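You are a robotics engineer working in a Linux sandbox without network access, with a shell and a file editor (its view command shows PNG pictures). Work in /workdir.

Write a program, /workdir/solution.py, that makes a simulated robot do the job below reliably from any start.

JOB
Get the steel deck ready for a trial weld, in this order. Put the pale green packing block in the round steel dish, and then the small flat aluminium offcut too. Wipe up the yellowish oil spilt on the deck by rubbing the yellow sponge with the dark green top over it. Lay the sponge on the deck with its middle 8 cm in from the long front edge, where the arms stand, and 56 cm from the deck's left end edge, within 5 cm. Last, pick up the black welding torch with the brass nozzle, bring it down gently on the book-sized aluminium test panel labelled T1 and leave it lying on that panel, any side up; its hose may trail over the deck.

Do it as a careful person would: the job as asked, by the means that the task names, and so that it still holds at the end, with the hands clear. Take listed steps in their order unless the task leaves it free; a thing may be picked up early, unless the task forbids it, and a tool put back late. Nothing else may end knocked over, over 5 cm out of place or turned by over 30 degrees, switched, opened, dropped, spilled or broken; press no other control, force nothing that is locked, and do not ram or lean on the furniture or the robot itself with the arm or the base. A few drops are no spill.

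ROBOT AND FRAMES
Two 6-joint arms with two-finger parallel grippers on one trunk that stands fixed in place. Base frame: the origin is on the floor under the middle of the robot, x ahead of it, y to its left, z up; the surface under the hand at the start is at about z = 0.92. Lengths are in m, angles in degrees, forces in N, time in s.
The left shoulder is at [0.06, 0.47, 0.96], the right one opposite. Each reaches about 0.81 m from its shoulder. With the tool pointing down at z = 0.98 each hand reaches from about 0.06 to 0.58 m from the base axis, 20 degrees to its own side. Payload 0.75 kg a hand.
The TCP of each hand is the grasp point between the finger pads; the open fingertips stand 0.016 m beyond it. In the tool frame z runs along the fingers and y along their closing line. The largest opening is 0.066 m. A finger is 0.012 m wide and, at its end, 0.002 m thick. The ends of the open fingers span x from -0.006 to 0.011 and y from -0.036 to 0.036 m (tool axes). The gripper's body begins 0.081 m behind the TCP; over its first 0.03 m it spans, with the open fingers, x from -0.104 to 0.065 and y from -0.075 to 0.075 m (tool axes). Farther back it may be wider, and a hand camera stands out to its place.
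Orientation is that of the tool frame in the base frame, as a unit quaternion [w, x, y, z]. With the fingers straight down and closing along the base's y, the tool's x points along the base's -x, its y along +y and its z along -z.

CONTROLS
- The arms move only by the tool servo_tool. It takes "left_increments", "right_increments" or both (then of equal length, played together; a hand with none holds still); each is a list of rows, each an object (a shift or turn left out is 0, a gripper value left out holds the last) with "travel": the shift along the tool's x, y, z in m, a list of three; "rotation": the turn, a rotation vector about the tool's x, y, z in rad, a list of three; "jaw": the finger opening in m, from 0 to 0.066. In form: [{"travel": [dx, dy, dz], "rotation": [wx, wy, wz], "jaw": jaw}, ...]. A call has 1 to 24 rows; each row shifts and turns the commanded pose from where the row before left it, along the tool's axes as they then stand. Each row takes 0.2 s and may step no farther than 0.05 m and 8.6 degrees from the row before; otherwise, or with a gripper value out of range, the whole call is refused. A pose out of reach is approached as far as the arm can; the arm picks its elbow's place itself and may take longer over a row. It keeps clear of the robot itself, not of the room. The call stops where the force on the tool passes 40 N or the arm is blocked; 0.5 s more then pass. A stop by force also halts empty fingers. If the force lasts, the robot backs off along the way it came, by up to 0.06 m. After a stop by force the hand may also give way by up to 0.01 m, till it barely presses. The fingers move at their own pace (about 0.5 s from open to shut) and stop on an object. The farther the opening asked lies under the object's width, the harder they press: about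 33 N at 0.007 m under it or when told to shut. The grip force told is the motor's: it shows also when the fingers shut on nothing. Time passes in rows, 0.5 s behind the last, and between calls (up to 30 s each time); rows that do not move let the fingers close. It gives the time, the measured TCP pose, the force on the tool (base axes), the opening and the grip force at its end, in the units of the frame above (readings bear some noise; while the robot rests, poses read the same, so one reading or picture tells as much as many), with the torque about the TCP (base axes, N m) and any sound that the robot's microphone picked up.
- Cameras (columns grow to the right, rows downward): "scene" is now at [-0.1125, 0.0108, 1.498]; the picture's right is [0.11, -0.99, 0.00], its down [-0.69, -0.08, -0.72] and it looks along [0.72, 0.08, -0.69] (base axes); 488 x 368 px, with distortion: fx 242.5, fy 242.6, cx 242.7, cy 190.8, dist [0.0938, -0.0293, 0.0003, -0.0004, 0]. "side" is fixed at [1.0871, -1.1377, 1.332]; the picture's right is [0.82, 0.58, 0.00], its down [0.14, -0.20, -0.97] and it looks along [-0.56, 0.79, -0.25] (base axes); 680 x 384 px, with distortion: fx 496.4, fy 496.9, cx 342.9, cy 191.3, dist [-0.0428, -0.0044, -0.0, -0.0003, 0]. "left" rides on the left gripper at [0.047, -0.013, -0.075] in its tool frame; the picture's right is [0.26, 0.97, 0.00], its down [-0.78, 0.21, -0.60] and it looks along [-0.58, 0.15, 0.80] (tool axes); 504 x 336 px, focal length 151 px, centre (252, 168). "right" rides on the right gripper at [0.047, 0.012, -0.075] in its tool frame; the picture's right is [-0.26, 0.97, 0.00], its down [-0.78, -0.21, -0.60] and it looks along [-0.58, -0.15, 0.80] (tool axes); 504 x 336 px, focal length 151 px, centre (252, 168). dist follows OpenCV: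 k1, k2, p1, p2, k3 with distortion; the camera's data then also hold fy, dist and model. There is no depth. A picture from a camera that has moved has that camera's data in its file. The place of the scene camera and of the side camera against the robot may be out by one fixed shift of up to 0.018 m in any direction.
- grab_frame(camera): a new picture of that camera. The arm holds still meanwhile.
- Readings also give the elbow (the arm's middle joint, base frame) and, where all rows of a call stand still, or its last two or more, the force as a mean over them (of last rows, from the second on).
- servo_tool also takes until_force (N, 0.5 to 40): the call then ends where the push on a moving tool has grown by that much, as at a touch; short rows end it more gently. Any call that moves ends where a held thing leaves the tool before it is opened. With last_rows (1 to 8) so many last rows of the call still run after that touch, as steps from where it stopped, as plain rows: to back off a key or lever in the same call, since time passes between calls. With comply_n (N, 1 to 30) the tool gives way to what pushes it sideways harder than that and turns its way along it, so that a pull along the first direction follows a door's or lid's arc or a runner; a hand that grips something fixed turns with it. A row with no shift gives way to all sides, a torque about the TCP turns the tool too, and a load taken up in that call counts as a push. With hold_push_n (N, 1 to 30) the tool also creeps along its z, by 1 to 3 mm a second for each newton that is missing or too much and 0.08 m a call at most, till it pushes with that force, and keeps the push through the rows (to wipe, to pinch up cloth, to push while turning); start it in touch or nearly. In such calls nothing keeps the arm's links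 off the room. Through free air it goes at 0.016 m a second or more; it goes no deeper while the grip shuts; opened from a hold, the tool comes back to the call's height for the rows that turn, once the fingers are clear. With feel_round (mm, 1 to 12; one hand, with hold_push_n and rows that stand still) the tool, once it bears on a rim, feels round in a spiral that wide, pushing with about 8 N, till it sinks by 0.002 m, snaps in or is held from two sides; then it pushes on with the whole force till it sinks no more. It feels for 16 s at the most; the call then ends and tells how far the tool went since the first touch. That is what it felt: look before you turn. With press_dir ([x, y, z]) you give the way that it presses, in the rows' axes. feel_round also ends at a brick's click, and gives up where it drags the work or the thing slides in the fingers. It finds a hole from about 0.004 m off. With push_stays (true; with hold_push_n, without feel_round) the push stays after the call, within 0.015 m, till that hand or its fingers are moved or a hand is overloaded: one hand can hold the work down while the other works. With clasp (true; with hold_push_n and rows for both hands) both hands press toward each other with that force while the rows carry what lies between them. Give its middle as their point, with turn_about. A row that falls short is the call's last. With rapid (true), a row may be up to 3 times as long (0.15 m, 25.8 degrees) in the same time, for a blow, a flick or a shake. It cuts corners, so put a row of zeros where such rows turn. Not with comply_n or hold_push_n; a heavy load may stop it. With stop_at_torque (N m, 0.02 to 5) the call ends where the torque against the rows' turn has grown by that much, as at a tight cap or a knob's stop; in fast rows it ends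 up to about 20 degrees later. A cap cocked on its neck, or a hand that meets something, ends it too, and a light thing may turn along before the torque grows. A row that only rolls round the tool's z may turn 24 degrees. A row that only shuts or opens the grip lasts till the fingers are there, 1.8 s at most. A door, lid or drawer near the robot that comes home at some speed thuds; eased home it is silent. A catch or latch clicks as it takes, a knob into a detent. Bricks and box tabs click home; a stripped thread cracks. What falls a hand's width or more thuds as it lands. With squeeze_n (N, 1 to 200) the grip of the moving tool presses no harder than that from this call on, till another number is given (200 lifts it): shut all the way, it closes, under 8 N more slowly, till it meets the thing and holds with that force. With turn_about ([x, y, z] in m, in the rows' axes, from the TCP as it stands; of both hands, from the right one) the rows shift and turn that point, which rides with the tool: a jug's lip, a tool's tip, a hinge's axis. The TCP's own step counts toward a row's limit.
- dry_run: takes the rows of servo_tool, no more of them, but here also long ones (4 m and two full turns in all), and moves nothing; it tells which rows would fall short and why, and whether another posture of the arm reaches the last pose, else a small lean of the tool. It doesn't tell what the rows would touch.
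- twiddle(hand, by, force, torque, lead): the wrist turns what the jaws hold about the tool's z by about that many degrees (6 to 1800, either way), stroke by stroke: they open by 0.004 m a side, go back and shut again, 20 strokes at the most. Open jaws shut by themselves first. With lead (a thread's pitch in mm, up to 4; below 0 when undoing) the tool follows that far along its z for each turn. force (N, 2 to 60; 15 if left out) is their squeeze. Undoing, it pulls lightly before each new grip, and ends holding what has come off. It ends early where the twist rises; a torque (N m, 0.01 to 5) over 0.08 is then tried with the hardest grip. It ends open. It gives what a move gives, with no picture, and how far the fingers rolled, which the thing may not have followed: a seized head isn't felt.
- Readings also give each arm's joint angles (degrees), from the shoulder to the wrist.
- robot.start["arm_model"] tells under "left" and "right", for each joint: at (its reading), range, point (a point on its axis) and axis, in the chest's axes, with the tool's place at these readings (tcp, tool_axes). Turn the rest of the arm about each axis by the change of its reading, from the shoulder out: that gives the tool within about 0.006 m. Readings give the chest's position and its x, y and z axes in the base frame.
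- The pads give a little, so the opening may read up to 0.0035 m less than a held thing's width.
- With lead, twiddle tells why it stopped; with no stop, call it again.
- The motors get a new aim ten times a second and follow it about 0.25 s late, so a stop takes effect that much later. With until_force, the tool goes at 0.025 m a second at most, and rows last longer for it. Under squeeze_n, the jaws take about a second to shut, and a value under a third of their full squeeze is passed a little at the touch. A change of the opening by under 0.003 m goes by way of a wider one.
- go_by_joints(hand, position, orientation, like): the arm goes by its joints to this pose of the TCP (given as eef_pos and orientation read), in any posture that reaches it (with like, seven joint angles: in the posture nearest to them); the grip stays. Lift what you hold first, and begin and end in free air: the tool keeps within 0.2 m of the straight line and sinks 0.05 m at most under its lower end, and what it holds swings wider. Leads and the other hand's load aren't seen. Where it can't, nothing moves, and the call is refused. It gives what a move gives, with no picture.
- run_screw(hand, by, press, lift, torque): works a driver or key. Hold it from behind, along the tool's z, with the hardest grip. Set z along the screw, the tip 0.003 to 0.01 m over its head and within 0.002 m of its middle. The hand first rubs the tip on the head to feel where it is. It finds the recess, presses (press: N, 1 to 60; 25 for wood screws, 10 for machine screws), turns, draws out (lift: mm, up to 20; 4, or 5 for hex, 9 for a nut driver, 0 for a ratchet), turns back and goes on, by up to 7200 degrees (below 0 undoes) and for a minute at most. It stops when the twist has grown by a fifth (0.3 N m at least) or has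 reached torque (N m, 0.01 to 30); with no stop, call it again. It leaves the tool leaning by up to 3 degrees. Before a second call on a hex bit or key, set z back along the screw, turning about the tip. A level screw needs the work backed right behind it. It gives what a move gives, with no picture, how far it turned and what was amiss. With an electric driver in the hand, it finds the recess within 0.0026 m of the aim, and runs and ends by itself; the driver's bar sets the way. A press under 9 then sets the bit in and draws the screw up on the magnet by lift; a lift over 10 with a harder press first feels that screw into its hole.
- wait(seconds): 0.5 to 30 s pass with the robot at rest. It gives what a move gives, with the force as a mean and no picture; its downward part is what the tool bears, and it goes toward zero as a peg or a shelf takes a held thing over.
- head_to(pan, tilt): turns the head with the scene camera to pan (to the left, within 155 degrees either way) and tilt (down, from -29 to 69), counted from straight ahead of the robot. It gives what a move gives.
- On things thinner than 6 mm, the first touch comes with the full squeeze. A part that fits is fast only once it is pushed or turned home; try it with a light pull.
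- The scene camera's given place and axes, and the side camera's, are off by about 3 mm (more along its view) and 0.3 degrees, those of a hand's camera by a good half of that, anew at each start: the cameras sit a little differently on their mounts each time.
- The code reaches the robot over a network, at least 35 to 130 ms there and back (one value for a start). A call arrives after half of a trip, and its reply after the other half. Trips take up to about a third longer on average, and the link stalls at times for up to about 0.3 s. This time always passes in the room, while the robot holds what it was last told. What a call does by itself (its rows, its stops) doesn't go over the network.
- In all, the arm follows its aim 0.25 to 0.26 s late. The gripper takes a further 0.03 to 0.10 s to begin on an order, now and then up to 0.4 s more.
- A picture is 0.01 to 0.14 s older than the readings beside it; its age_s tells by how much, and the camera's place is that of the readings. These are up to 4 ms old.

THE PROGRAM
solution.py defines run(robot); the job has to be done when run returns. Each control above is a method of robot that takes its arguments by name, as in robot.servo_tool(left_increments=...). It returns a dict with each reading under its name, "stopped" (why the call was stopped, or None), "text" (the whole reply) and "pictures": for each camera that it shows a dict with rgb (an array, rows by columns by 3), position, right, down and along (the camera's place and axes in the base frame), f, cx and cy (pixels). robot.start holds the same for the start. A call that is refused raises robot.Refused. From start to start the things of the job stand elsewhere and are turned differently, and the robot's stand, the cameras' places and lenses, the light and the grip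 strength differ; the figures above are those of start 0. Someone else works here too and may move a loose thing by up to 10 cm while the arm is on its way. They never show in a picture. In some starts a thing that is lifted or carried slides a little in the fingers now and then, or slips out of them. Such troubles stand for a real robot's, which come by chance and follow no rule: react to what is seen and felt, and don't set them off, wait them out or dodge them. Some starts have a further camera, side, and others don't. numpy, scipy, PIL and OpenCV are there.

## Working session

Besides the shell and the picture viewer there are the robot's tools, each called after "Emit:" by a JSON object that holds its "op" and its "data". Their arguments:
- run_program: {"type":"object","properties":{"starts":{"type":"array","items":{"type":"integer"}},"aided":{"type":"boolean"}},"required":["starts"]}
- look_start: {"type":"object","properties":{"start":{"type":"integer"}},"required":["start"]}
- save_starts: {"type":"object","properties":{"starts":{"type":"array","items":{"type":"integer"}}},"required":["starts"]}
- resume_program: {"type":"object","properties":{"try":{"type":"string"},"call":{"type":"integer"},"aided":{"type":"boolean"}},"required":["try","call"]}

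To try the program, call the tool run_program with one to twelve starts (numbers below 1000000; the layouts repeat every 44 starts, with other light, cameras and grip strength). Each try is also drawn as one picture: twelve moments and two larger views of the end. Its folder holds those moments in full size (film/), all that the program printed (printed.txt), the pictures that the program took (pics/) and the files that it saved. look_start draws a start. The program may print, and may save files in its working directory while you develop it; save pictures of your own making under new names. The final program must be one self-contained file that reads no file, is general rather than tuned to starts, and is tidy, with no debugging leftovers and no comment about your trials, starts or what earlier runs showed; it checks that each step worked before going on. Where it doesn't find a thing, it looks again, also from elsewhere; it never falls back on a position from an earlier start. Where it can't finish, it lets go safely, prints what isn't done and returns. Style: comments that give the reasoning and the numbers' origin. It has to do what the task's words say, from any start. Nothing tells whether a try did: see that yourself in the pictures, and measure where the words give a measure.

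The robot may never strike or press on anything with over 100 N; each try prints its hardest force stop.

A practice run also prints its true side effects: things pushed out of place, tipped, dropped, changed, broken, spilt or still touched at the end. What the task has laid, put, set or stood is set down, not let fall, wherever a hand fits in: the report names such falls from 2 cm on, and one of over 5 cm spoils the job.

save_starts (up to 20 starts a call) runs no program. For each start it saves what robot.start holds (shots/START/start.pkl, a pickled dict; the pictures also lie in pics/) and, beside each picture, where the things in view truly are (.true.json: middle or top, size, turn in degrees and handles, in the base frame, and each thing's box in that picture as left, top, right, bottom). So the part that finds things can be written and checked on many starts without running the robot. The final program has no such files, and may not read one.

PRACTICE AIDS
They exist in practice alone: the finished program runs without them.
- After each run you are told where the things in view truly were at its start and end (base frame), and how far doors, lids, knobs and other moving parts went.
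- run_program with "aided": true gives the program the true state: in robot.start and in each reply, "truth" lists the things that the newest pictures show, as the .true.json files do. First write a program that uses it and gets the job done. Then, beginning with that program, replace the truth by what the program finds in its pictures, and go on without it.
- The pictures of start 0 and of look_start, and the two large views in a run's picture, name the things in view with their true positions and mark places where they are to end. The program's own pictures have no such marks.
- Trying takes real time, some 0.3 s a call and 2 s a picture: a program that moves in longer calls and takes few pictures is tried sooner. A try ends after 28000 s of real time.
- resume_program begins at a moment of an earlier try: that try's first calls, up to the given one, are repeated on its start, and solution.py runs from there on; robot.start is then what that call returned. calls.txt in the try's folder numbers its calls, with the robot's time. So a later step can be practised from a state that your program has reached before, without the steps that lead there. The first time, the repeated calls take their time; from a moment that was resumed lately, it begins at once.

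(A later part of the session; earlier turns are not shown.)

```bash
cd /workdir && cat src/p8_cell*
```

```text
# ---------------------------------------------------------------- knowing where things are, and moving them

RELAY_COST = 4.0                # setting a thing down to take it anew, in units of Grip.strain
HEAD_POSES = ((0, 48), (25, 45), (-25, 45), (0, 60), (0, 33))       # pan and tilt; the first shows the whole deck
# The least score that counts as a find, midway between those of true and of chance matches.
ENOUGH = {"panel": 0.38, "dish": 0.42, "block": 0.55, "offcut": 0.72, "sponge": 0.72, "torch": 0.28}


class Cell:
    """The robot and what it knows of the deck."""

    def __init__(self, robot):
        self.robot = robot
        self.arms = {side: Arm(robot, side) for side in SIDES}
        self.known = {}             # name: pose
        self.head_corner = None     # the deck's front left corner, where the head camera saw it
        self.oil = None             # points of the spill, where the head camera saw them
        self.finished = set()       # the things that were last set down at their goal, and the oil once gone
        self.held_size = None       # of the thing last grasped, as it lay
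        self.failed_grips = []      # since the last one that held
        self.overview = None        # the head camera's last picture with the arms parked
        self.by_head = {}           # where that camera, uncorrected, saw things that haven't been handled since
        self.head_errors = []       # from there to where a hand saw them

    def things(self, *without):
        return [pose for name, pose in self.known.items() if name not in without]

    def level_at(self, points):
        """The height of what a thing lies on at these points."""
        z = np.full(np.shape(points)[:-1], DECK_Z)
        if "panel" in self.known:
            z[self.known["panel"].inside(points) > 0] = PANEL_Z
        if "dish" in self.known:
            z[np.linalg.norm((points - self.known["dish"].point)[..., :2], axis=-1) < DISH_RIM_RADIUS] = DISH_FLOOR_Z
        return z[()]

    def ground(self, points):
        """The same, but with the floor where they are off the deck's front edge."""
        return self.level_at(points) * (self.corner.local(points)[..., 0] > 0.01)

    def find(self, view, name, near=(0.5, 0.0), reach=0.75):
        """A thing's pose in a view, or None; and what the view tells of the hand's error."""
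        if name == "nozzle":
            torch = self.known["torch"]
            return find_nozzle(view, torch, self.level_at(torch.place(NOZZLE_AT))), None
        if name in ("panel", "dish"):
            score, pose = find_panel(view, self.corner) if name == "panel" else find_dish(view, near, reach)
            return (pose if score > ENOUGH[name] else None), None
        finder = {"block": partial(find_block, dish=self.known.get("dish")), "offcut": partial(find_offcut, ground=self.ground),
                  "sponge": find_sponge, "torch": find_torch}[name]
        best = (ENOUGH[name], None, None)
        by_dish = "dish" in self.known and gap(near, self.known["dish"].point) < reach + DISH_FLOOR_RADIUS
        for z in (DECK_Z, PANEL_Z) + ((DISH_FLOOR_Z,) if by_dish and name in ("block", "offcut") else ()):
            score, pose, *error = finder(view, z, near, reach)
            if pose is not None and (z == DISH_FLOOR_Z) == (self.level_at(pose.point) == DISH_FLOOR_Z):
                score -= 0.15 * (z != self.level_at(pose.point))
                if score > best[0]:
                    best = (score, pose, error[0] if error else None)
        return best[1:]

    def head_view(self):
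        view = View(self.robot.grab_frame(camera="scene")["pictures"]["scene"])
        view.eye += self.head_error
        for arm in self.arms.values():
            arm.hide_in(view)
        return view.balance()

    @property
    def head_error(self):
        return np.median(self.head_errors or [np.zeros(3)], axis=0)

    @property
    def corner(self):
        return Pose(self.head_corner.point + self.head_error, self.head_corner.yaw)

    def find_deck(self):
        """Looks for the deck's corner, which may lie outside the picture until the head is turned."""
        for pan, tilt in HEAD_POSES:
            self.robot.head_to(pan=pan, tilt=tilt)
            corner = find_corner(self.head_view())
            if corner is not None:
                self.head_corner = Pose(corner.point - self.head_error, corner.yaw)
                return
        raise Setback("can't see the deck's edges")

    def survey(self, *needed):
        """Parks the arms and looks over the deck, from other head poses too while something needed is missing."""
        for arm in self.arms.values():
            arm.park()
        if self.head_corner is None:
            self.find_deck()
        self.by_head = {}
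        for pan, tilt in HEAD_POSES:
            self.robot.head_to(pan=pan, tilt=tilt)
            view = self.head_view()
            if (pan, tilt) == HEAD_POSES[0]:
                self.overview = view
            for name in ("panel", "dish", "block", "sponge", "torch", "nozzle"):
                if name not in self.by_head and (name != "nozzle" or "torch" in self.by_head):
                    pose, _ = self.find(view, name)
                    if pose is not None:
                        self.known[name], self.by_head[name] = pose, pose.point - self.head_error
            if self.oil is None:
                # A spill is some 45 cm2; small patches of its colour are the fringes of other things.
                spills = [spots for spots in oil_spots(view, (0.5, 0.0), (0.25, 0.6), 0.06) if len(spots) > 100]
                self.oil = spills[0] - self.head_error if spills else None
            if self.oil is not None:
                self.by_head["oil"] = self.oil
            missing = [name for name in needed if name not in self.by_head]
            if not missing:
                if (pan, tilt) != HEAD_POSES[0]:
                    self.robot.head_to(pan=HEAD_POSES[0][0], tilt=HEAD_POSES[0][1])
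                return
        raise Setback("can't see the " + " or the ".join(missing))

    def glance(self, name):
        """Looks for a thing with the head, past the arms as they stand; returns its pose, or None."""
        pose, _ = self.find(self.head_view(), name)
        if pose is not None:
            self.known[name] = pose
        return pose

    def sight(self, arm, name, near=None, view=None, reach=0.13):
        """Looks from the hand for a thing that may have been moved by 0.1 m; returns its pose, or None."""
        near = self.known[name].point if near is None else near
        pose, error = self.find(view or arm.look(), name, near, reach)
        if pose is None:
            return None
        self.known[name] = pose
        if name == "sponge":                    # its outline is large and crisp enough to tell the lean
            arm.error += error
        # The head camera is off by up to 18 mm and the hand by 10; more means that the thing was moved.
        seen = self.by_head.pop(name, None)
        if seen is not None and gap(seen, pose.point) < 0.035:
            self.head_errors.append(at_height(pose.point - seen, 0.0))
        return pose

    def sight_again(self, arm, name):
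        # Seen end on, the offcut may vanish in the glare. The last look then stands, and the grip tells the rest.
        if self.sight(arm, name) is None and name != "offcut":
            raise Setback(f"the {name} isn't where it was")
        return self.known[name]

    def use(self, side):
        self.arms[SIDES[side == SIDES[0]]].park()
        return self.arms[side]

    def take(self, name, onward=None, drawback=None):
        """Grasps a thing. onward(grip) tells what the next move would then cost; for drawback, see relay_places.

        Returns the grip, and the cost above which the thing had better be set down and taken anew.
        """
        relays = self.relay_places(name, self.known[name].size, self.known[name].point, onward, drawback) if onward else []
        for _ in range(4):
            size, things = self.known[name].size, self.things(name)
            best = (np.inf, None, None, None)
            for strain, grip, pose in grips_for(name, self.known[name], things):
                # Leant another way, the hand also sees the thing from elsewhere.
                strain += sum(0.5 * (failed.side == grip.side and abs(failed.pitch - grip.pitch) < 0.2)
                              for failed in self.failed_grips)
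                if strain < best[0]:
                    by_relay = RELAY_COST + easiest(grip.squared(), size, relays, things)[0]
                    cost = strain + (min(onward(grip), by_relay) if onward else 0.0)
                    best = min(best, (cost, grip, pose, by_relay), key=lambda way: way[0])
            _, grip, planned, by_relay = best
            if grip is None:
                raise Setback(f"the {name} is out of reach")
            self.failed_grips.append(grip)
            arm, axes = self.use(grip.side), grip.axes(planned.yaw)
            arm.travel(grip.point(planned, grip.hold.jaw) - 0.075 * axes[:, 2], axes, JAW_OPEN)
            pose = self.sight_again(arm, name)
            if gap(pose.point, planned.point) < 0.03 and abs(wrap(pose.yaw - planned.yaw, np.pi)) < 0.2:
                self.grasp(arm, grip, pose.toward(planned.yaw))
                self.failed_grips = []
                return grip, by_relay
            self.failed_grips.pop()
        raise Setback(f"the {name} doesn't stay in one place")

    def sight_closer(self, arm, name, yaw):
        """Another look at a thing that the hand is about to take; returns its pose, facing as near this yaw as it can."""
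        before = self.known[name]
        seen = self.sight_again(arm, name)
        if gap(seen.point, before.point) > 0.02 or seen.size != before.size:
            raise Setback(f"the {name} has moved")
        return seen.toward(yaw)

    def close_in(self, arm, grip, pose):
        """Comes down round a thing that the hand has in sight, aiming anew on the way; returns where it lies."""
        point, axes = grip.point(pose, grip.hold.jaw), grip.axes(pose.yaw)
        arm.go(point - 0.05 * axes[:, 2], axes, stride=0.015)
        arm.settle(point - 0.05 * axes[:, 2], 0.0015, slack=0.01)
        pose = self.sight_closer(arm, grip.name, pose.yaw)
        point, axes = grip.point(pose, grip.hold.jaw), grip.axes(pose.yaw)
        above = point + (0.012 + min(pose.size[2], 0.016)) * UP
        arm.go(above, axes, grip.hold.jaw, 0.01)
        arm.settle(above, slack=0.005)
        arm.lower(point[2], 7.0)
        return pose

    def straddle(self, arm, grip, sponge):
        """Does the same for the sponge, which is as wide as the fingers open.

        A finger that came down on its edge would roll it over. So the hand is rolled, and its lower finger
        goes down well beside the sponge and pushes it along. The other one then just clears the far edge.
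        """
        def ease(way):
            """An arm that draws in sags, so it should reach out as the roll is undone."""
            point, axes = grip.point(sponge, JAW_OPEN), grip.leant(0.0, way * roll).axes(sponge.yaw)
            return stretch(arm.side, point, axes) + (wrist_bend(arm.side, point, axes) < 0.2)

        def plan():
            """The level and the rolled hand's axes, and the TCP of each with that finger at the sponge's side."""
            axes, rolled = grip.axes(sponge.yaw), grip.leant(0.0, way * roll).axes(sponge.yaw)
            tip = np.array([0.0, -way * JAW_OPEN / 2, TIP_BEYOND_TCP])
            beside = grip.point(sponge, JAW_OPEN) + axes @ tip
            beside += axes[:, 2] * (sponge.point[2] + sponge.size[2] - 0.004 - beside[2]) / axes[2, 2]
            return axes, rolled, beside - axes @ tip, beside - rolled @ tip

        def come_in(*steps):
            """Through places given by how far that finger is short of the sponge's side, and drawn back."""
            for short, back in steps:
                arm.step_to(touching - short * way * axes[:, 1] - back * axes[:, 2], rolled)

        roll = np.radians(15)           # puts the tips 17 mm apart in height, and the sponge's top midway
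        way = min((1, -1), key=ease)
        axes, rolled, level, touching = plan()
        # A joint that turns back makes the hand rise or sink by 10 mm or more, so it comes in on one slant.
        arm.go(touching - 0.04 * way * axes[:, 1] - 0.06 * axes[:, 2], rolled, stride=0.015)
        come_in((0.032, 0.045), (0.024, 0.03))
        sponge = self.sight_closer(arm, "sponge", sponge.yaw)
        axes, rolled, level, touching = plan()
        come_in((0.016, 0.014), (0.01, 0.002), (0.005, 0.0), (0.0, 0.0), (-0.003, 0.0))
        # Were the hand to draw back even by a millimetre, the second finger would catch. So it keeps on pushing.
        across = way * axes[:, 1]
        arm.step_to(level + 0.01 * across, axes)
        arm.step_to(level + 0.012 * across + 0.005 * axes[:, 2], axes)
        # Open fingers read 0.2 N at most, unless the sponge is rolling between them.
        if arm.grip_force > 0.45:
            raise Setback("a finger has caught the sponge's edge")
        sponge = Pose(sponge.point + across * ((arm.point - level) @ across), sponge.yaw, sponge.size)
        arm.settle(grip.point(sponge, JAW_OPEN))
        return sponge

    def grasp(self, arm, grip, pose):
        name, hold = grip.name, grip.hold
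        pose = (self.straddle if pose.size == SPONGE_SIZE else self.close_in)(arm, grip, pose)
        if arm.point[2] > grip.point(pose, hold.jaw)[2] + 0.011:
            raise Setback(f"the fingers didn't get down round the {name}")
        arm.shut(hold.shut_to * pose.size[1], hold.squeeze, pose)
        self.held_size = self.known.pop(name).size
        self.by_head.pop(name, None)
        # Foam that is askew pushes back with half the force. Hard things may read 3.5 mm under their width.
        if arm.grip_force < 4.5 if hold.shut_to else not -0.005 < arm.jaw - pose.size[1] < 0.003:
            raise Setback(f"the fingers have a poor hold of the {name}")

    def drag_free(self, name):
        """Presses on a thing that has fallen where the fingers don't get round it, and slides it to where they do."""
        thing, things = self.known[name], self.things(name)
        # The fingertips may stand any way round, and a little off its middle.
        spots = thing.place(lattice((-0.012, 0, 0.012), (-0.008, 0, 0.008), thing.size[2:]))
        ways = [(strain + 100 * gap(spot, thing.point), grip, top) for spot in spots for yaw in np.arange(4) * np.pi / 4
                for strain, grip, top in grips_for("top", Pose(spot, yaw), things)]
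        if not ways:
            raise Setback(f"the {name} is out of reach")
        _, grip, top = min(ways, key=lambda way: way[0])
        offset = at_height(top.point - thing.point, 0.0)
        arm, axes = self.use(grip.side), grip.axes(top.yaw)
        arm.travel(grip.point(top, 0.0) - 0.06 * axes[:, 2], axes, JAW_OPEN)
        thing = self.sight_again(arm, name)
        best = (np.inf, None)
        for shift in [way * heading(yaw) for way in (0.015, 0.03, 0.05, 0.08) for yaw in np.arange(12) * np.pi / 6]:
            moved = Pose(thing.point + shift, thing.yaw, thing.size)
            moved.point[2] = self.ground(moved.point)
            under = moved.place(footprint(thing.size, 0.008))
            # It is to end no higher than it lies, and flat on one level.
            if DECK_Z <= moved.point[2] <= thing.point[2] and (self.ground(under) == moved.point[2]).all():
                strains = [strain for strain, _, _ in grips_for(name, moved, things)] + [np.inf]
                best = min(best, (strains[0] + 20 * np.linalg.norm(shift), shift), key=lambda way: way[0])
        if best[1] is None:
            raise Setback(f"the {name} is hemmed in")
        point = grip.point(Pose(thing.point + offset + thing.size[2] * UP, top.yaw), 0.0)
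        arm.go(point + 0.025 * UP, axes, 0.0, 0.01)
        arm.settle(point + 0.025 * UP, 0.003, slack=0.005)
        arm.lower(point[2])
        goal = arm.point + best[1]
        arm.shift(-0.004 * UP)                  # some 8 N, and the tips grip it better than the steel does
        arm.shift(best[1], 0.006)
        arm.settle(goal, 0.004, slack=0.03)
        arm.rise(arm.point[2] + 0.03, 0.01)
        self.known[name] = Pose(at_height(thing.point + best[1], self.level_at(thing.point + best[1])), thing.yaw, thing.size)

    def ceiling(self, start, end):
        """The height of the tallest thing that a load would pass over on this straight way."""
        return heights(self.things(), np.linspace(start, end, 30)[:, None] + footprint((0.12, 0.12))).max()

    def carry(self, grip, pose, clearance=0.025):
        """Takes the held thing to above a pose. It goes low and gently, in case it slips."""
        arm = self.arms[grip.side]
        point, axes = grip.point(pose, arm.jaw), grip.axes(pose.yaw)
        z = max(self.ceiling(arm.point, point), pose.point[2]) + point[2] - pose.point[2] + clearance
        arm.rise(z, 0.01)
        arm.go(drawn_in(arm.side, at_height(point, z + 0.012), axes), axes, stride=0.015)      # 12 mm for the sag
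        arm.rise(z - 0.008, 0.01)

    def set_down(self, grip, pose):
        """Lowers the held thing from above a pose till it touches, and lets go."""
        arm = self.arms[grip.side]
        point, axes = grip.point(pose, arm.jaw), grip.axes(pose.yaw)
        ground = heights(self.things(), pose.place(footprint(pose.size, 0.02))).max()
        above = at_height(point, max(ground, pose.point[2]) + point[2] - pose.point[2] + 0.018)
        arm.go(above, axes, stride=0.01)
        arm.settle(above, 0.003, slack=0.008)
        arm.lower(point[2])
        if arm.point[2] > point[2] + 0.018:
            raise Setback(f"the {grip.name} met something on its way down")
        self.known[grip.name] = Pose(pose.point + at_height(arm.point - point, 0.0), pose.yaw, pose.size)
        arm.release(min(pose.size[1] + 0.008, JAW_OPEN))

    def relay_places(self, name, size, near, onward, drawback):
        """Places on bare deck from which a hand can take a thing for what is next, with what that would cost.

        onward(grip) is the cost of that next move, and drawback(spots) counts against some places.
        """
        things, view, (least, most) = self.things(name), self.overview, HOLDS[name].pitches
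        options = [Grip(name, side, np.radians(pitch)) for side in SIDES for pitch in np.arange(least, most + 1, 10)]
        costs = np.minimum([onward(option) for option in options], 100.0)
        options = [(cost, option) for cost, option in zip(costs, options) if cost < costs.min() + 6]
        cluttered = ((np.abs(view.green) > 0.06) | (view.light < 0.5)).astype(np.float32)      # tools and hose
        oil = np.zeros((0, 3)) if self.oil is None or "oil" in self.finished else self.oil[::10] + self.head_error
        everywhere = lattice(np.arange(0.24, 0.56, 0.015), np.arange(-0.5, 0.4, 0.015), (DECK_Z,))
        places = []
        for yaw in np.radians(np.arange(0, 180, 15)):
            frame = Pose(np.zeros(3), yaw, size)
            area = everywhere[:, None] + frame.place(footprint(size, 0.015))
            spots = everywhere[(heights(things, area).max(1) == DECK_Z) & (self.corner.local(area)[..., 0].min(1) > 0.015)
                               & (sample(cluttered, view.project(area)).max(1) < 0.5)]
            # The next hand's fingers open to 20 mm beside it, and both hands may be 10 mm off.
            cost = sum(3.0 * (heights(things, spots[:, None] + frame.place(footprint(size, room))).max(1) > DECK_Z)
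                       for room in (0.021, 0.027, 0.033))
            cost += 3 * np.linalg.norm(spots - near, axis=1) + (drawback(spots) if drawback else 0.0)
            cost += 4 * (frame.inside(oil - spots[:, None]) > -0.012).any(1)
            taking = np.full(len(spots), np.inf)
            for next_cost, option in options:
                outward = np.arctan2(*(spots - SHOULDER[option.side])[:, 1::-1].T)
                for way in (yaw, yaw + np.pi):
                    faced = np.abs(wrap(way - outward)) < 1.45
                    taking[faced] = np.minimum(taking[faced], next_cost + option.strain(spots[faced], way, things))
            usable = taking < np.inf
            places += [(spots[usable], way, (cost + taking)[usable]) for way in (yaw, yaw + np.pi) if usable.any()]
        return places

    def stage(self, grip, size, onward, drawback=None):
        """Sets the held thing down where a hand can take it easily for what is next."""
        places = self.relay_places(grip.name, size, self.arms[grip.side].point, onward, drawback)
        _, pose = easiest(grip, size, places, self.things())
        if pose is None:
            raise Setback(f"no free place to set the {grip.name} down")
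        self.carry(grip, pose)
        self.set_down(grip, pose)

    def let_go(self):
        """Whatever a hand still holds is brought down till it rests; then the hands open and rise."""
        for arm in self.arms.values():
            if arm.load is not None:
                arm.load = None
                arm.lower(self.level_at(arm.point) + TIP_BEYOND_TCP + 0.01)
            if not arm.parked:
                arm.release()
```

Emit:
{"op": "run_program", "data": {"starts": [133,154,139,143,158,160,161,164,165,166], "aided": true}}

```text
start 133: the program ran to its end; ended at 502 s after 364 calls; force stops 0; side effects: none; picture: runs/028_start133/film.png
truly, at the start (base frame, m): packing block middle [0.348, -0.242, 0.95], turned 78.0 degrees; steel parts dish middle [0.298, 0.216, 0.941], turned 154.0 degrees; aluminium offcut middle [0.371, -0.134, 0.945], turned 78.0 degrees; sponge middle [0.522, 0.339, 0.936]; steel deck top [0.57, -0.15, 0.92], turned -90.0 degrees; welding torch middle [0.641, -0.292, 0.938], turned -90.0 degrees; aluminium test panel middle [0.341, -0.179, 0.931], turned 78.0 degrees; gas nozzle middle [0.541, -0.201, 0.93], turned -90.0 degrees; pliers middle [0.342, 0.449, 0.928], turned -90.0 degrees
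truly, at the end (base frame, m): packing block middle [0.316, 0.229, 0.942], turned 144.0 degrees; steel parts dish middle [0.299, 0.217, 0.941], turned 154.0 degrees; aluminium offcut middle [0.291, 0.197, 0.937], turned 145.0 degrees; sponge middle [0.308, 0.042, 0.936]; steel deck top [0.57, -0.15, 0.92], turned -90.0 degrees; welding torch middle [0.322, -0.235, 0.954], turned -121.0 degrees; aluminium test panel middle [0.341, -0.179, 0.931], turned 78.0 degrees; pliers middle [0.342, 0.449, 0.928], turned -90.0 degrees; torch trigger middle [0.335, -0.255, 0.956], slid to -0.0 (shut 0.0, open 0.005); torch hose middle [0.461, -0.597, 0.94]; gas nozzle middle [0.284, -0.105, 0.952], turned -120.0 degrees
truly, parts that move: torch trigger slides from 0 (shut) to 5 (open) mm: -0 at the start, -0 to -0 on the way, -0 at the end; spray bottle trigger turns from 0 (shut) to 20 (open) degrees: -0 at the start, -0 to -0 on the way, -0 at the end
Trying again: the left hand lost its grip
All done.

start 154: the program ran to its end; ended at 552 s after 417 calls; force stops 1, the hardest at 40 N; side effects: none; picture: runs/028_start154/film.png
truly, at the start (base frame, m): packing block middle [0.261, -0.331, 0.95], turned -18.0 degrees; steel parts dish middle [0.308, 0.153, 0.941], turned -99.0 degrees; aluminium offcut middle [0.365, -0.366, 0.945], turned -18.0 degrees; sponge middle [0.488, 0.17, 0.936]; steel deck top [0.57, -0.25, 0.92], turned -90.0 degrees; welding torch middle [0.641, -0.392, 0.938], turned -90.0 degrees; aluminium test panel middle [0.324, -0.331, 0.931], turned -18.0 degrees; pliers middle [0.342, 0.349, 0.928], turned -90.0 degrees; gas nozzle middle [0.54, -0.302, 0.93], turned -90.0 degrees
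truly, at the end (base frame, m): packing block middle [0.274, 0.143, 0.942], turned 115.0 degrees; steel parts dish middle [0.301, 0.154, 0.941], turned -96.0 degrees; aluminium offcut middle [0.311, 0.159, 0.937], turned 113.0 degrees; sponge middle [0.293, -0.033, 0.936]; steel deck top [0.57, -0.25, 0.92], turned -90.0 degrees; welding torch middle [0.339, -0.369, 0.955], turned -76.0 degrees; aluminium test panel middle [0.328, -0.326, 0.931], turned -18.0 degrees; torch trigger middle [0.362, -0.375, 0.956], slid to -0.0 (shut 0.0, open 0.005); gas nozzle middle [0.219, -0.305, 0.954], turned -78.0 degrees; pliers middle [0.342, 0.349, 0.928], turned -90.0 degrees
truly, parts that move: torch trigger slides from 0 (shut) to 5 (open) mm: -0 at the start, -0 to -0 on the way, -0 at the end; spray bottle trigger turns from 0 (shut) to 20 (open) degrees: -0 at the start, -0 to -0 on the way, -0 at the end
Trying again: the block has moved
All done.

start 139: the program ran to its end; ended at 470 s after 351 calls; force stops 0; side effects: none; picture: runs/028_start139/film.png
truly, at the start (base frame, m): packing block middle [0.37, -0.268, 0.95], turned -83.0 degrees; steel parts dish middle [0.34, 0.25, 0.941], turned -6.0 degrees; aluminium offcut middle [0.383, -0.377, 0.945], turned -83.0 degrees; sponge middle [0.543, 0.116, 0.936]; steel deck top [0.57, -0.15, 0.92], turned -90.0 degrees; welding torch middle [0.641, -0.292, 0.938], turned -90.0 degrees; aluminium test panel middle [0.397, -0.325, 0.931], turned -83.0 degrees; gas nozzle middle [0.54, -0.202, 0.93], turned -90.0 degrees; torch trigger middle [0.662, -0.303, 0.939], slid to -0.0 (shut 0.0, open 0.005); pliers middle [0.342, 0.449, 0.928], turned -90.0 degrees
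truly, at the end (base frame, m): packing block middle [0.332, 0.235, 0.942], turned -42.0 degrees; steel parts dish middle [0.34, 0.25, 0.941], turned -6.0 degrees; aluminium offcut middle [0.361, 0.271, 0.937], turned -41.0 degrees; sponge middle [0.288, 0.031, 0.936]; steel deck top [0.57, -0.15, 0.92], turned -90.0 degrees; welding torch middle [0.397, -0.393, 0.951], turned -80.0 degrees; aluminium test panel middle [0.402, -0.325, 0.931], turned -83.0 degrees; pliers middle [0.342, 0.449, 0.928], turned -90.0 degrees; torch trigger middle [0.42, -0.4, 0.954], slid to -0.0 (shut 0.0, open 0.005); gas nozzle middle [0.285, -0.317, 0.944], turned -83.0 degrees
truly, parts that move: torch trigger slides from 0 (shut) to 5 (open) mm: -0 at the start, -0 to -0 on the way, -0 at the end; spray bottle trigger turns from 0 (shut) to 20 (open) degrees: -0 at the start, -0 to -0 on the way, -0 at the end
Trying again: a finger has caught the sponge's edge
All done.

start 143: the program ran to its end; ended at 394 s after 305 calls; force stops 0; side effects: none; picture: runs/028_start143/film.png
truly, at the start (base frame, m): packing block middle [0.347, -0.242, 0.95], turned 110.0 degrees; steel parts dish middle [0.287, 0.202, 0.941], turned -90.0 degrees; aluminium offcut middle [0.31, -0.138, 0.945], turned 110.0 degrees; sponge middle [0.487, 0.296, 0.936]; steel deck top [0.57, -0.15, 0.92], turned -90.0 degrees; welding torch middle [0.641, -0.292, 0.938], turned -90.0 degrees; aluminium test panel middle [0.308, -0.192, 0.931], turned 110.0 degrees; gas nozzle middle [0.541, -0.201, 0.93], turned -90.0 degrees; pliers middle [0.342, 0.449, 0.928], turned -90.0 degrees
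truly, at the end (base frame, m): packing block middle [0.299, 0.221, 0.942], turned 139.0 degrees; steel parts dish middle [0.287, 0.202, 0.941], turned -90.0 degrees; aluminium offcut middle [0.27, 0.189, 0.937], turned 140.0 degrees; sponge middle [0.292, 0.03, 0.936]; steel deck top [0.57, -0.15, 0.92], turned -90.0 degrees; welding torch middle [0.328, -0.257, 0.952], turned -75.0 degrees; aluminium test panel middle [0.308, -0.192, 0.931], turned 110.0 degrees; pliers middle [0.342, 0.449, 0.928], turned -90.0 degrees; torch trigger middle [0.352, -0.262, 0.954], slid to -0.0 (shut 0.0, open 0.005); gas nozzle middle [0.209, -0.192, 0.949], turned -78.0 degrees; torch hose middle [0.652, -0.538, 0.939]
truly, parts that move: torch trigger slides from 0 (shut) to 5 (open) mm: -0 at the start, -0 to -0 on the way, -0 at the end; spray bottle trigger turns from 0 (shut) to 20 (open) degrees: -0 at the start, -0 to -0 on the way, -0 at the end
All done.

start 158: the program ran to its end; ended at 418 s after 307 calls; force stops 0; side effects: none; picture: runs/028_start158/film.png
truly, at the start (base frame, m): packing block middle [0.328, -0.164, 0.95], turned -103.0 degrees; steel parts dish middle [0.296, 0.255, 0.941], turned -177.0 degrees; aluminium offcut middle [0.305, -0.272, 0.945], turned -103.0 degrees; sponge middle [0.433, 0.166, 0.936]; steel deck top [0.57, -0.15, 0.92], turned -90.0 degrees; welding torch middle [0.641, -0.292, 0.938], turned -90.0 degrees; aluminium test panel middle [0.335, -0.227, 0.931], turned -103.0 degrees; gas nozzle middle [0.541, -0.201, 0.93], turned -90.0 degrees; pliers middle [0.342, 0.449, 0.928], turned -90.0 degrees
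truly, at the end (base frame, m): packing block middle [0.309, 0.276, 0.942], turned -38.0 degrees; steel parts dish middle [0.296, 0.255, 0.941], turned -177.0 degrees; aluminium offcut middle [0.292, 0.237, 0.937], turned -38.0 degrees; sponge middle [0.298, 0.044, 0.936]; steel deck top [0.57, -0.15, 0.92], turned -90.0 degrees; welding torch middle [0.331, -0.294, 0.955], turned -123.0 degrees; aluminium test panel middle [0.336, -0.225, 0.931], turned -102.0 degrees; pliers middle [0.342, 0.449, 0.928], turned -90.0 degrees; torch trigger middle [0.343, -0.314, 0.957], slid to -0.0 (shut 0.0, open 0.005); torch hose middle [0.455, -0.623, 0.94]; gas nozzle middle [0.297, -0.163, 0.954], turned -123.0 degrees
truly, parts that move: torch trigger slides from 0 (shut) to 5 (open) mm: -0 at the start, -0 to -0 on the way, -0 at the end; spray bottle trigger turns from 0 (shut) to 20 (open) degrees: -0 at the start, -0 to -0 on the way, -0 at the end
All done.

start 160: the program ran to its end; ended at 401 s after 309 calls; force stops 0; side effects: none; picture: runs/028_start160/film.png
truly, at the start (base frame, m): packing block middle [0.264, -0.219, 0.95], turned -8.0 degrees; steel parts dish middle [0.325, 0.234, 0.941], turned -57.0 degrees; aluminium offcut middle [0.373, -0.235, 0.945], turned -8.0 degrees; sponge middle [0.503, 0.23, 0.936]; steel deck top [0.57, -0.15, 0.92], turned -90.0 degrees; welding torch middle [0.641, -0.292, 0.938], turned -90.0 degrees; aluminium test panel middle [0.326, -0.208, 0.931], turned -8.0 degrees; gas nozzle middle [0.54, -0.202, 0.93], turned -90.0 degrees; pliers middle [0.342, 0.449, 0.928], turned -90.0 degrees; torch trigger middle [0.662, -0.303, 0.939], slid to -0.0 (shut 0.0, open 0.005)
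truly, at the end (base frame, m): packing block middle [0.321, 0.234, 0.942], turned 147.0 degrees; steel parts dish middle [0.328, 0.235, 0.941], turned -54.0 degrees; aluminium offcut middle [0.354, 0.265, 0.937], turned 147.0 degrees; sponge middle [0.297, 0.047, 0.936]; steel deck top [0.57, -0.15, 0.92], turned -90.0 degrees; welding torch middle [0.345, -0.247, 0.955], turned -75.0 degrees; aluminium test panel middle [0.327, -0.208, 0.931], turned -8.0 degrees; pliers middle [0.342, 0.449, 0.928], turned -90.0 degrees; torch trigger middle [0.369, -0.252, 0.957], slid to -0.0 (shut 0.0, open 0.005); gas nozzle middle [0.225, -0.184, 0.954], turned -78.0 degrees
truly, parts that move: torch trigger slides from 0 (shut) to 5 (open) mm: -0 at the start, -0 to -0 on the way, -0 at the end; spray bottle trigger turns from 0 (shut) to 20 (open) degrees: -0 at the start, -0 to -0 on the way, -0 at the end
All done.

start 161: the program ran to its end; ended at 414 s after 321 calls; force stops 0; side effects: none; picture: runs/028_start161/film.png
truly, at the start (base frame, m): packing block middle [0.283, -0.243, 0.95], turned -60.0 degrees; steel parts dish middle [0.335, 0.161, 0.941], turned -94.0 degrees; aluminium offcut middle [0.339, -0.338, 0.945], turned -60.0 degrees; sponge middle [0.561, 0.074, 0.936]; steel deck top [0.57, -0.25, 0.92], turned -90.0 degrees; welding torch middle [0.641, -0.392, 0.938], turned -90.0 degrees; aluminium test panel middle [0.331, -0.285, 0.931], turned -60.0 degrees; pliers middle [0.342, 0.349, 0.928], turned -90.0 degrees; gas nozzle middle [0.541, -0.301, 0.93], turned -90.0 degrees; torch trigger middle [0.663, -0.402, 0.939], slid to -0.0 (shut 0.0, open 0.005); scouring pad middle [0.66, 0.24, 0.925], turned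 -78.0 degrees
truly, at the end (base frame, m): packing block middle [0.34, 0.171, 0.942], turned -40.0 degrees; steel parts dish middle [0.334, 0.16, 0.941], turned -94.0 degrees; aluminium offcut middle [0.314, 0.134, 0.937], turned 138.0 degrees; sponge middle [0.281, -0.074, 0.936]; steel deck top [0.57, -0.25, 0.92], turned -90.0 degrees; welding torch middle [0.338, -0.339, 0.952], turned -76.0 degrees; aluminium test panel middle [0.341, -0.278, 0.931], turned -59.0 degrees; torch trigger middle [0.362, -0.344, 0.954], slid to -0.0 (shut 0.0, open 0.005); pliers middle [0.342, 0.349, 0.928], turned -90.0 degrees; gas nozzle middle [0.221, -0.27, 0.949], turned -78.0 degrees
truly, parts that move: torch trigger slides from 0 (shut) to 5 (open) mm: -0 at the start, -0 to -0 on the way, -0 at the end; spray bottle trigger turns from 0 (shut) to 20 (open) degrees: -0 at the start, -0 to -0 on the way, -0 at the end
All done.

start 164: the program ran to its end; ended at 327 s after 257 calls; force stops 0; side effects: none; picture: runs/028_start164/film.png
truly, at the start (base frame, m): packing block middle [0.37, -0.211, 0.95], turned -98.0 degrees; steel parts dish middle [0.284, 0.08, 0.941], turned -8.0 degrees; aluminium offcut middle [0.354, -0.32, 0.945], turned -98.0 degrees; sponge middle [0.48, 0.1, 0.936]; steel deck top [0.57, -0.25, 0.92], turned -90.0 degrees; welding torch middle [0.641, -0.392, 0.938], turned -90.0 degrees; aluminium test panel middle [0.381, -0.273, 0.931], turned -98.0 degrees; gas nozzle middle [0.54, -0.302, 0.93], turned -90.0 degrees; pliers middle [0.342, 0.349, 0.928], turned -90.0 degrees
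truly, at the end (base frame, m): packing block middle [0.303, 0.066, 0.942], turned -117.0 degrees; steel parts dish middle [0.284, 0.08, 0.941], turned -8.0 degrees; aluminium offcut middle [0.27, 0.097, 0.937], turned -116.0 degrees; sponge middle [0.298, -0.072, 0.936]; steel deck top [0.57, -0.25, 0.92], turned -90.0 degrees; welding torch middle [0.375, -0.346, 0.955], turned -120.0 degrees; aluminium test panel middle [0.381, -0.288, 0.931], turned -99.0 degrees; torch trigger middle [0.389, -0.366, 0.956], slid to -0.0 (shut 0.0, open 0.005); pliers middle [0.342, 0.349, 0.928], turned -90.0 degrees; gas nozzle middle [0.335, -0.216, 0.954], turned -121.0 degrees; torch hose middle [0.501, -0.693, 0.94]
truly, parts that move: torch trigger slides from 0 (shut) to 5 (open) mm: -0 at the start, -0 to -0 on the way, -0 at the end; spray bottle trigger turns from 0 (shut) to 20 (open) degrees: -0 at the start, -0 to -0 on the way, -0 at the end
All done.

start 165: the program ran to its end; ended at 468 s after 374 calls; force stops 0; side effects: none; picture: runs/028_start165/film.png
truly, at the start (base frame, m): packing block middle [0.282, -0.132, 0.95], turned -99.0 degrees; steel parts dish middle [0.325, 0.216, 0.941], turned 87.0 degrees; aluminium offcut middle [0.264, -0.24, 0.945], turned -99.0 degrees; sponge middle [0.483, 0.161, 0.936]; steel deck top [0.57, -0.15, 0.92], turned -90.0 degrees; welding torch middle [0.641, -0.292, 0.938], turned -90.0 degrees; aluminium test panel middle [0.292, -0.194, 0.931], turned -99.0 degrees; gas nozzle middle [0.541, -0.201, 0.93], turned -90.0 degrees; pliers middle [0.342, 0.449, 0.928], turned -90.0 degrees
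truly, at the end (base frame, m): packing block middle [0.34, 0.228, 0.942], turned -40.0 degrees; steel parts dish middle [0.325, 0.216, 0.941], turned 87.0 degrees; aluminium offcut middle [0.313, 0.196, 0.937], turned -40.0 degrees; sponge middle [0.297, 0.04, 0.936]; steel deck top [0.57, -0.15, 0.92], turned -90.0 degrees; welding torch middle [0.275, -0.247, 0.954], turned -117.0 degrees; aluminium test panel middle [0.294, -0.194, 0.931], turned -98.0 degrees; pliers middle [0.342, 0.449, 0.928], turned -90.0 degrees; torch trigger middle [0.289, -0.267, 0.955], slid to -0.0 (shut 0.0, open 0.005); torch hose middle [0.448, -0.604, 0.94]; gas nozzle middle [0.228, -0.12, 0.952], turned -117.0 degrees
truly, parts that move: torch trigger slides from 0 (shut) to 5 (open) mm: -0 at the start, -0 to -0 on the way, -0 at the end; spray bottle trigger turns from 0 (shut) to 20 (open) degrees: -0 at the start, -0 to -0 on the way, -0 at the end
Trying again: the left hand lost its grip
Trying again: the right hand lost its grip
All done.

start 166: the program ran to its end; ended at 391 s after 309 calls; force stops 0; side effects: none; picture: runs/028_start166/film.png
truly, at the start (base frame, m): packing block middle [0.257, -0.331, 0.95], turned -4.0 degrees; steel parts dish middle [0.325, 0.248, 0.941], turned -33.0 degrees; aluminium offcut middle [0.366, -0.34, 0.945], turned -4.0 degrees; sponge middle [0.501, 0.309, 0.936]; steel deck top [0.57, -0.15, 0.92], turned -90.0 degrees; welding torch middle [0.641, -0.292, 0.938], turned -90.0 degrees; aluminium test panel middle [0.318, -0.316, 0.931], turned -4.0 degrees; gas nozzle middle [0.54, -0.202, 0.93], turned -90.0 degrees; pliers middle [0.342, 0.449, 0.928], turned -90.0 degrees
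truly, at the end (base frame, m): packing block middle [0.322, 0.238, 0.942], turned 141.0 degrees; steel parts dish middle [0.326, 0.25, 0.941], turned -33.0 degrees; aluminium offcut middle [0.354, 0.274, 0.937], turned 143.0 degrees; sponge middle [0.302, 0.053, 0.936]; steel deck top [0.57, -0.15, 0.92], turned -90.0 degrees; welding torch middle [0.356, -0.346, 0.955], turned -69.0 degrees; aluminium test panel middle [0.32, -0.305, 0.931], turned -3.0 degrees; pliers middle [0.342, 0.449, 0.928], turned -90.0 degrees; torch trigger middle [0.38, -0.348, 0.957], slid to -0.0 (shut 0.0, open 0.005); gas nozzle middle [0.23, -0.295, 0.954], turned -73.0 degrees
truly, parts that move: torch trigger slides from 0 (shut) to 5 (open) mm: -0 at the start, -0 to -0 on the way, -0 at the end; spray bottle trigger turns from 0 (shut) to 20 (open) degrees: -0 at the start, -0 to -0 on the way, -0 at the end
All done.
```

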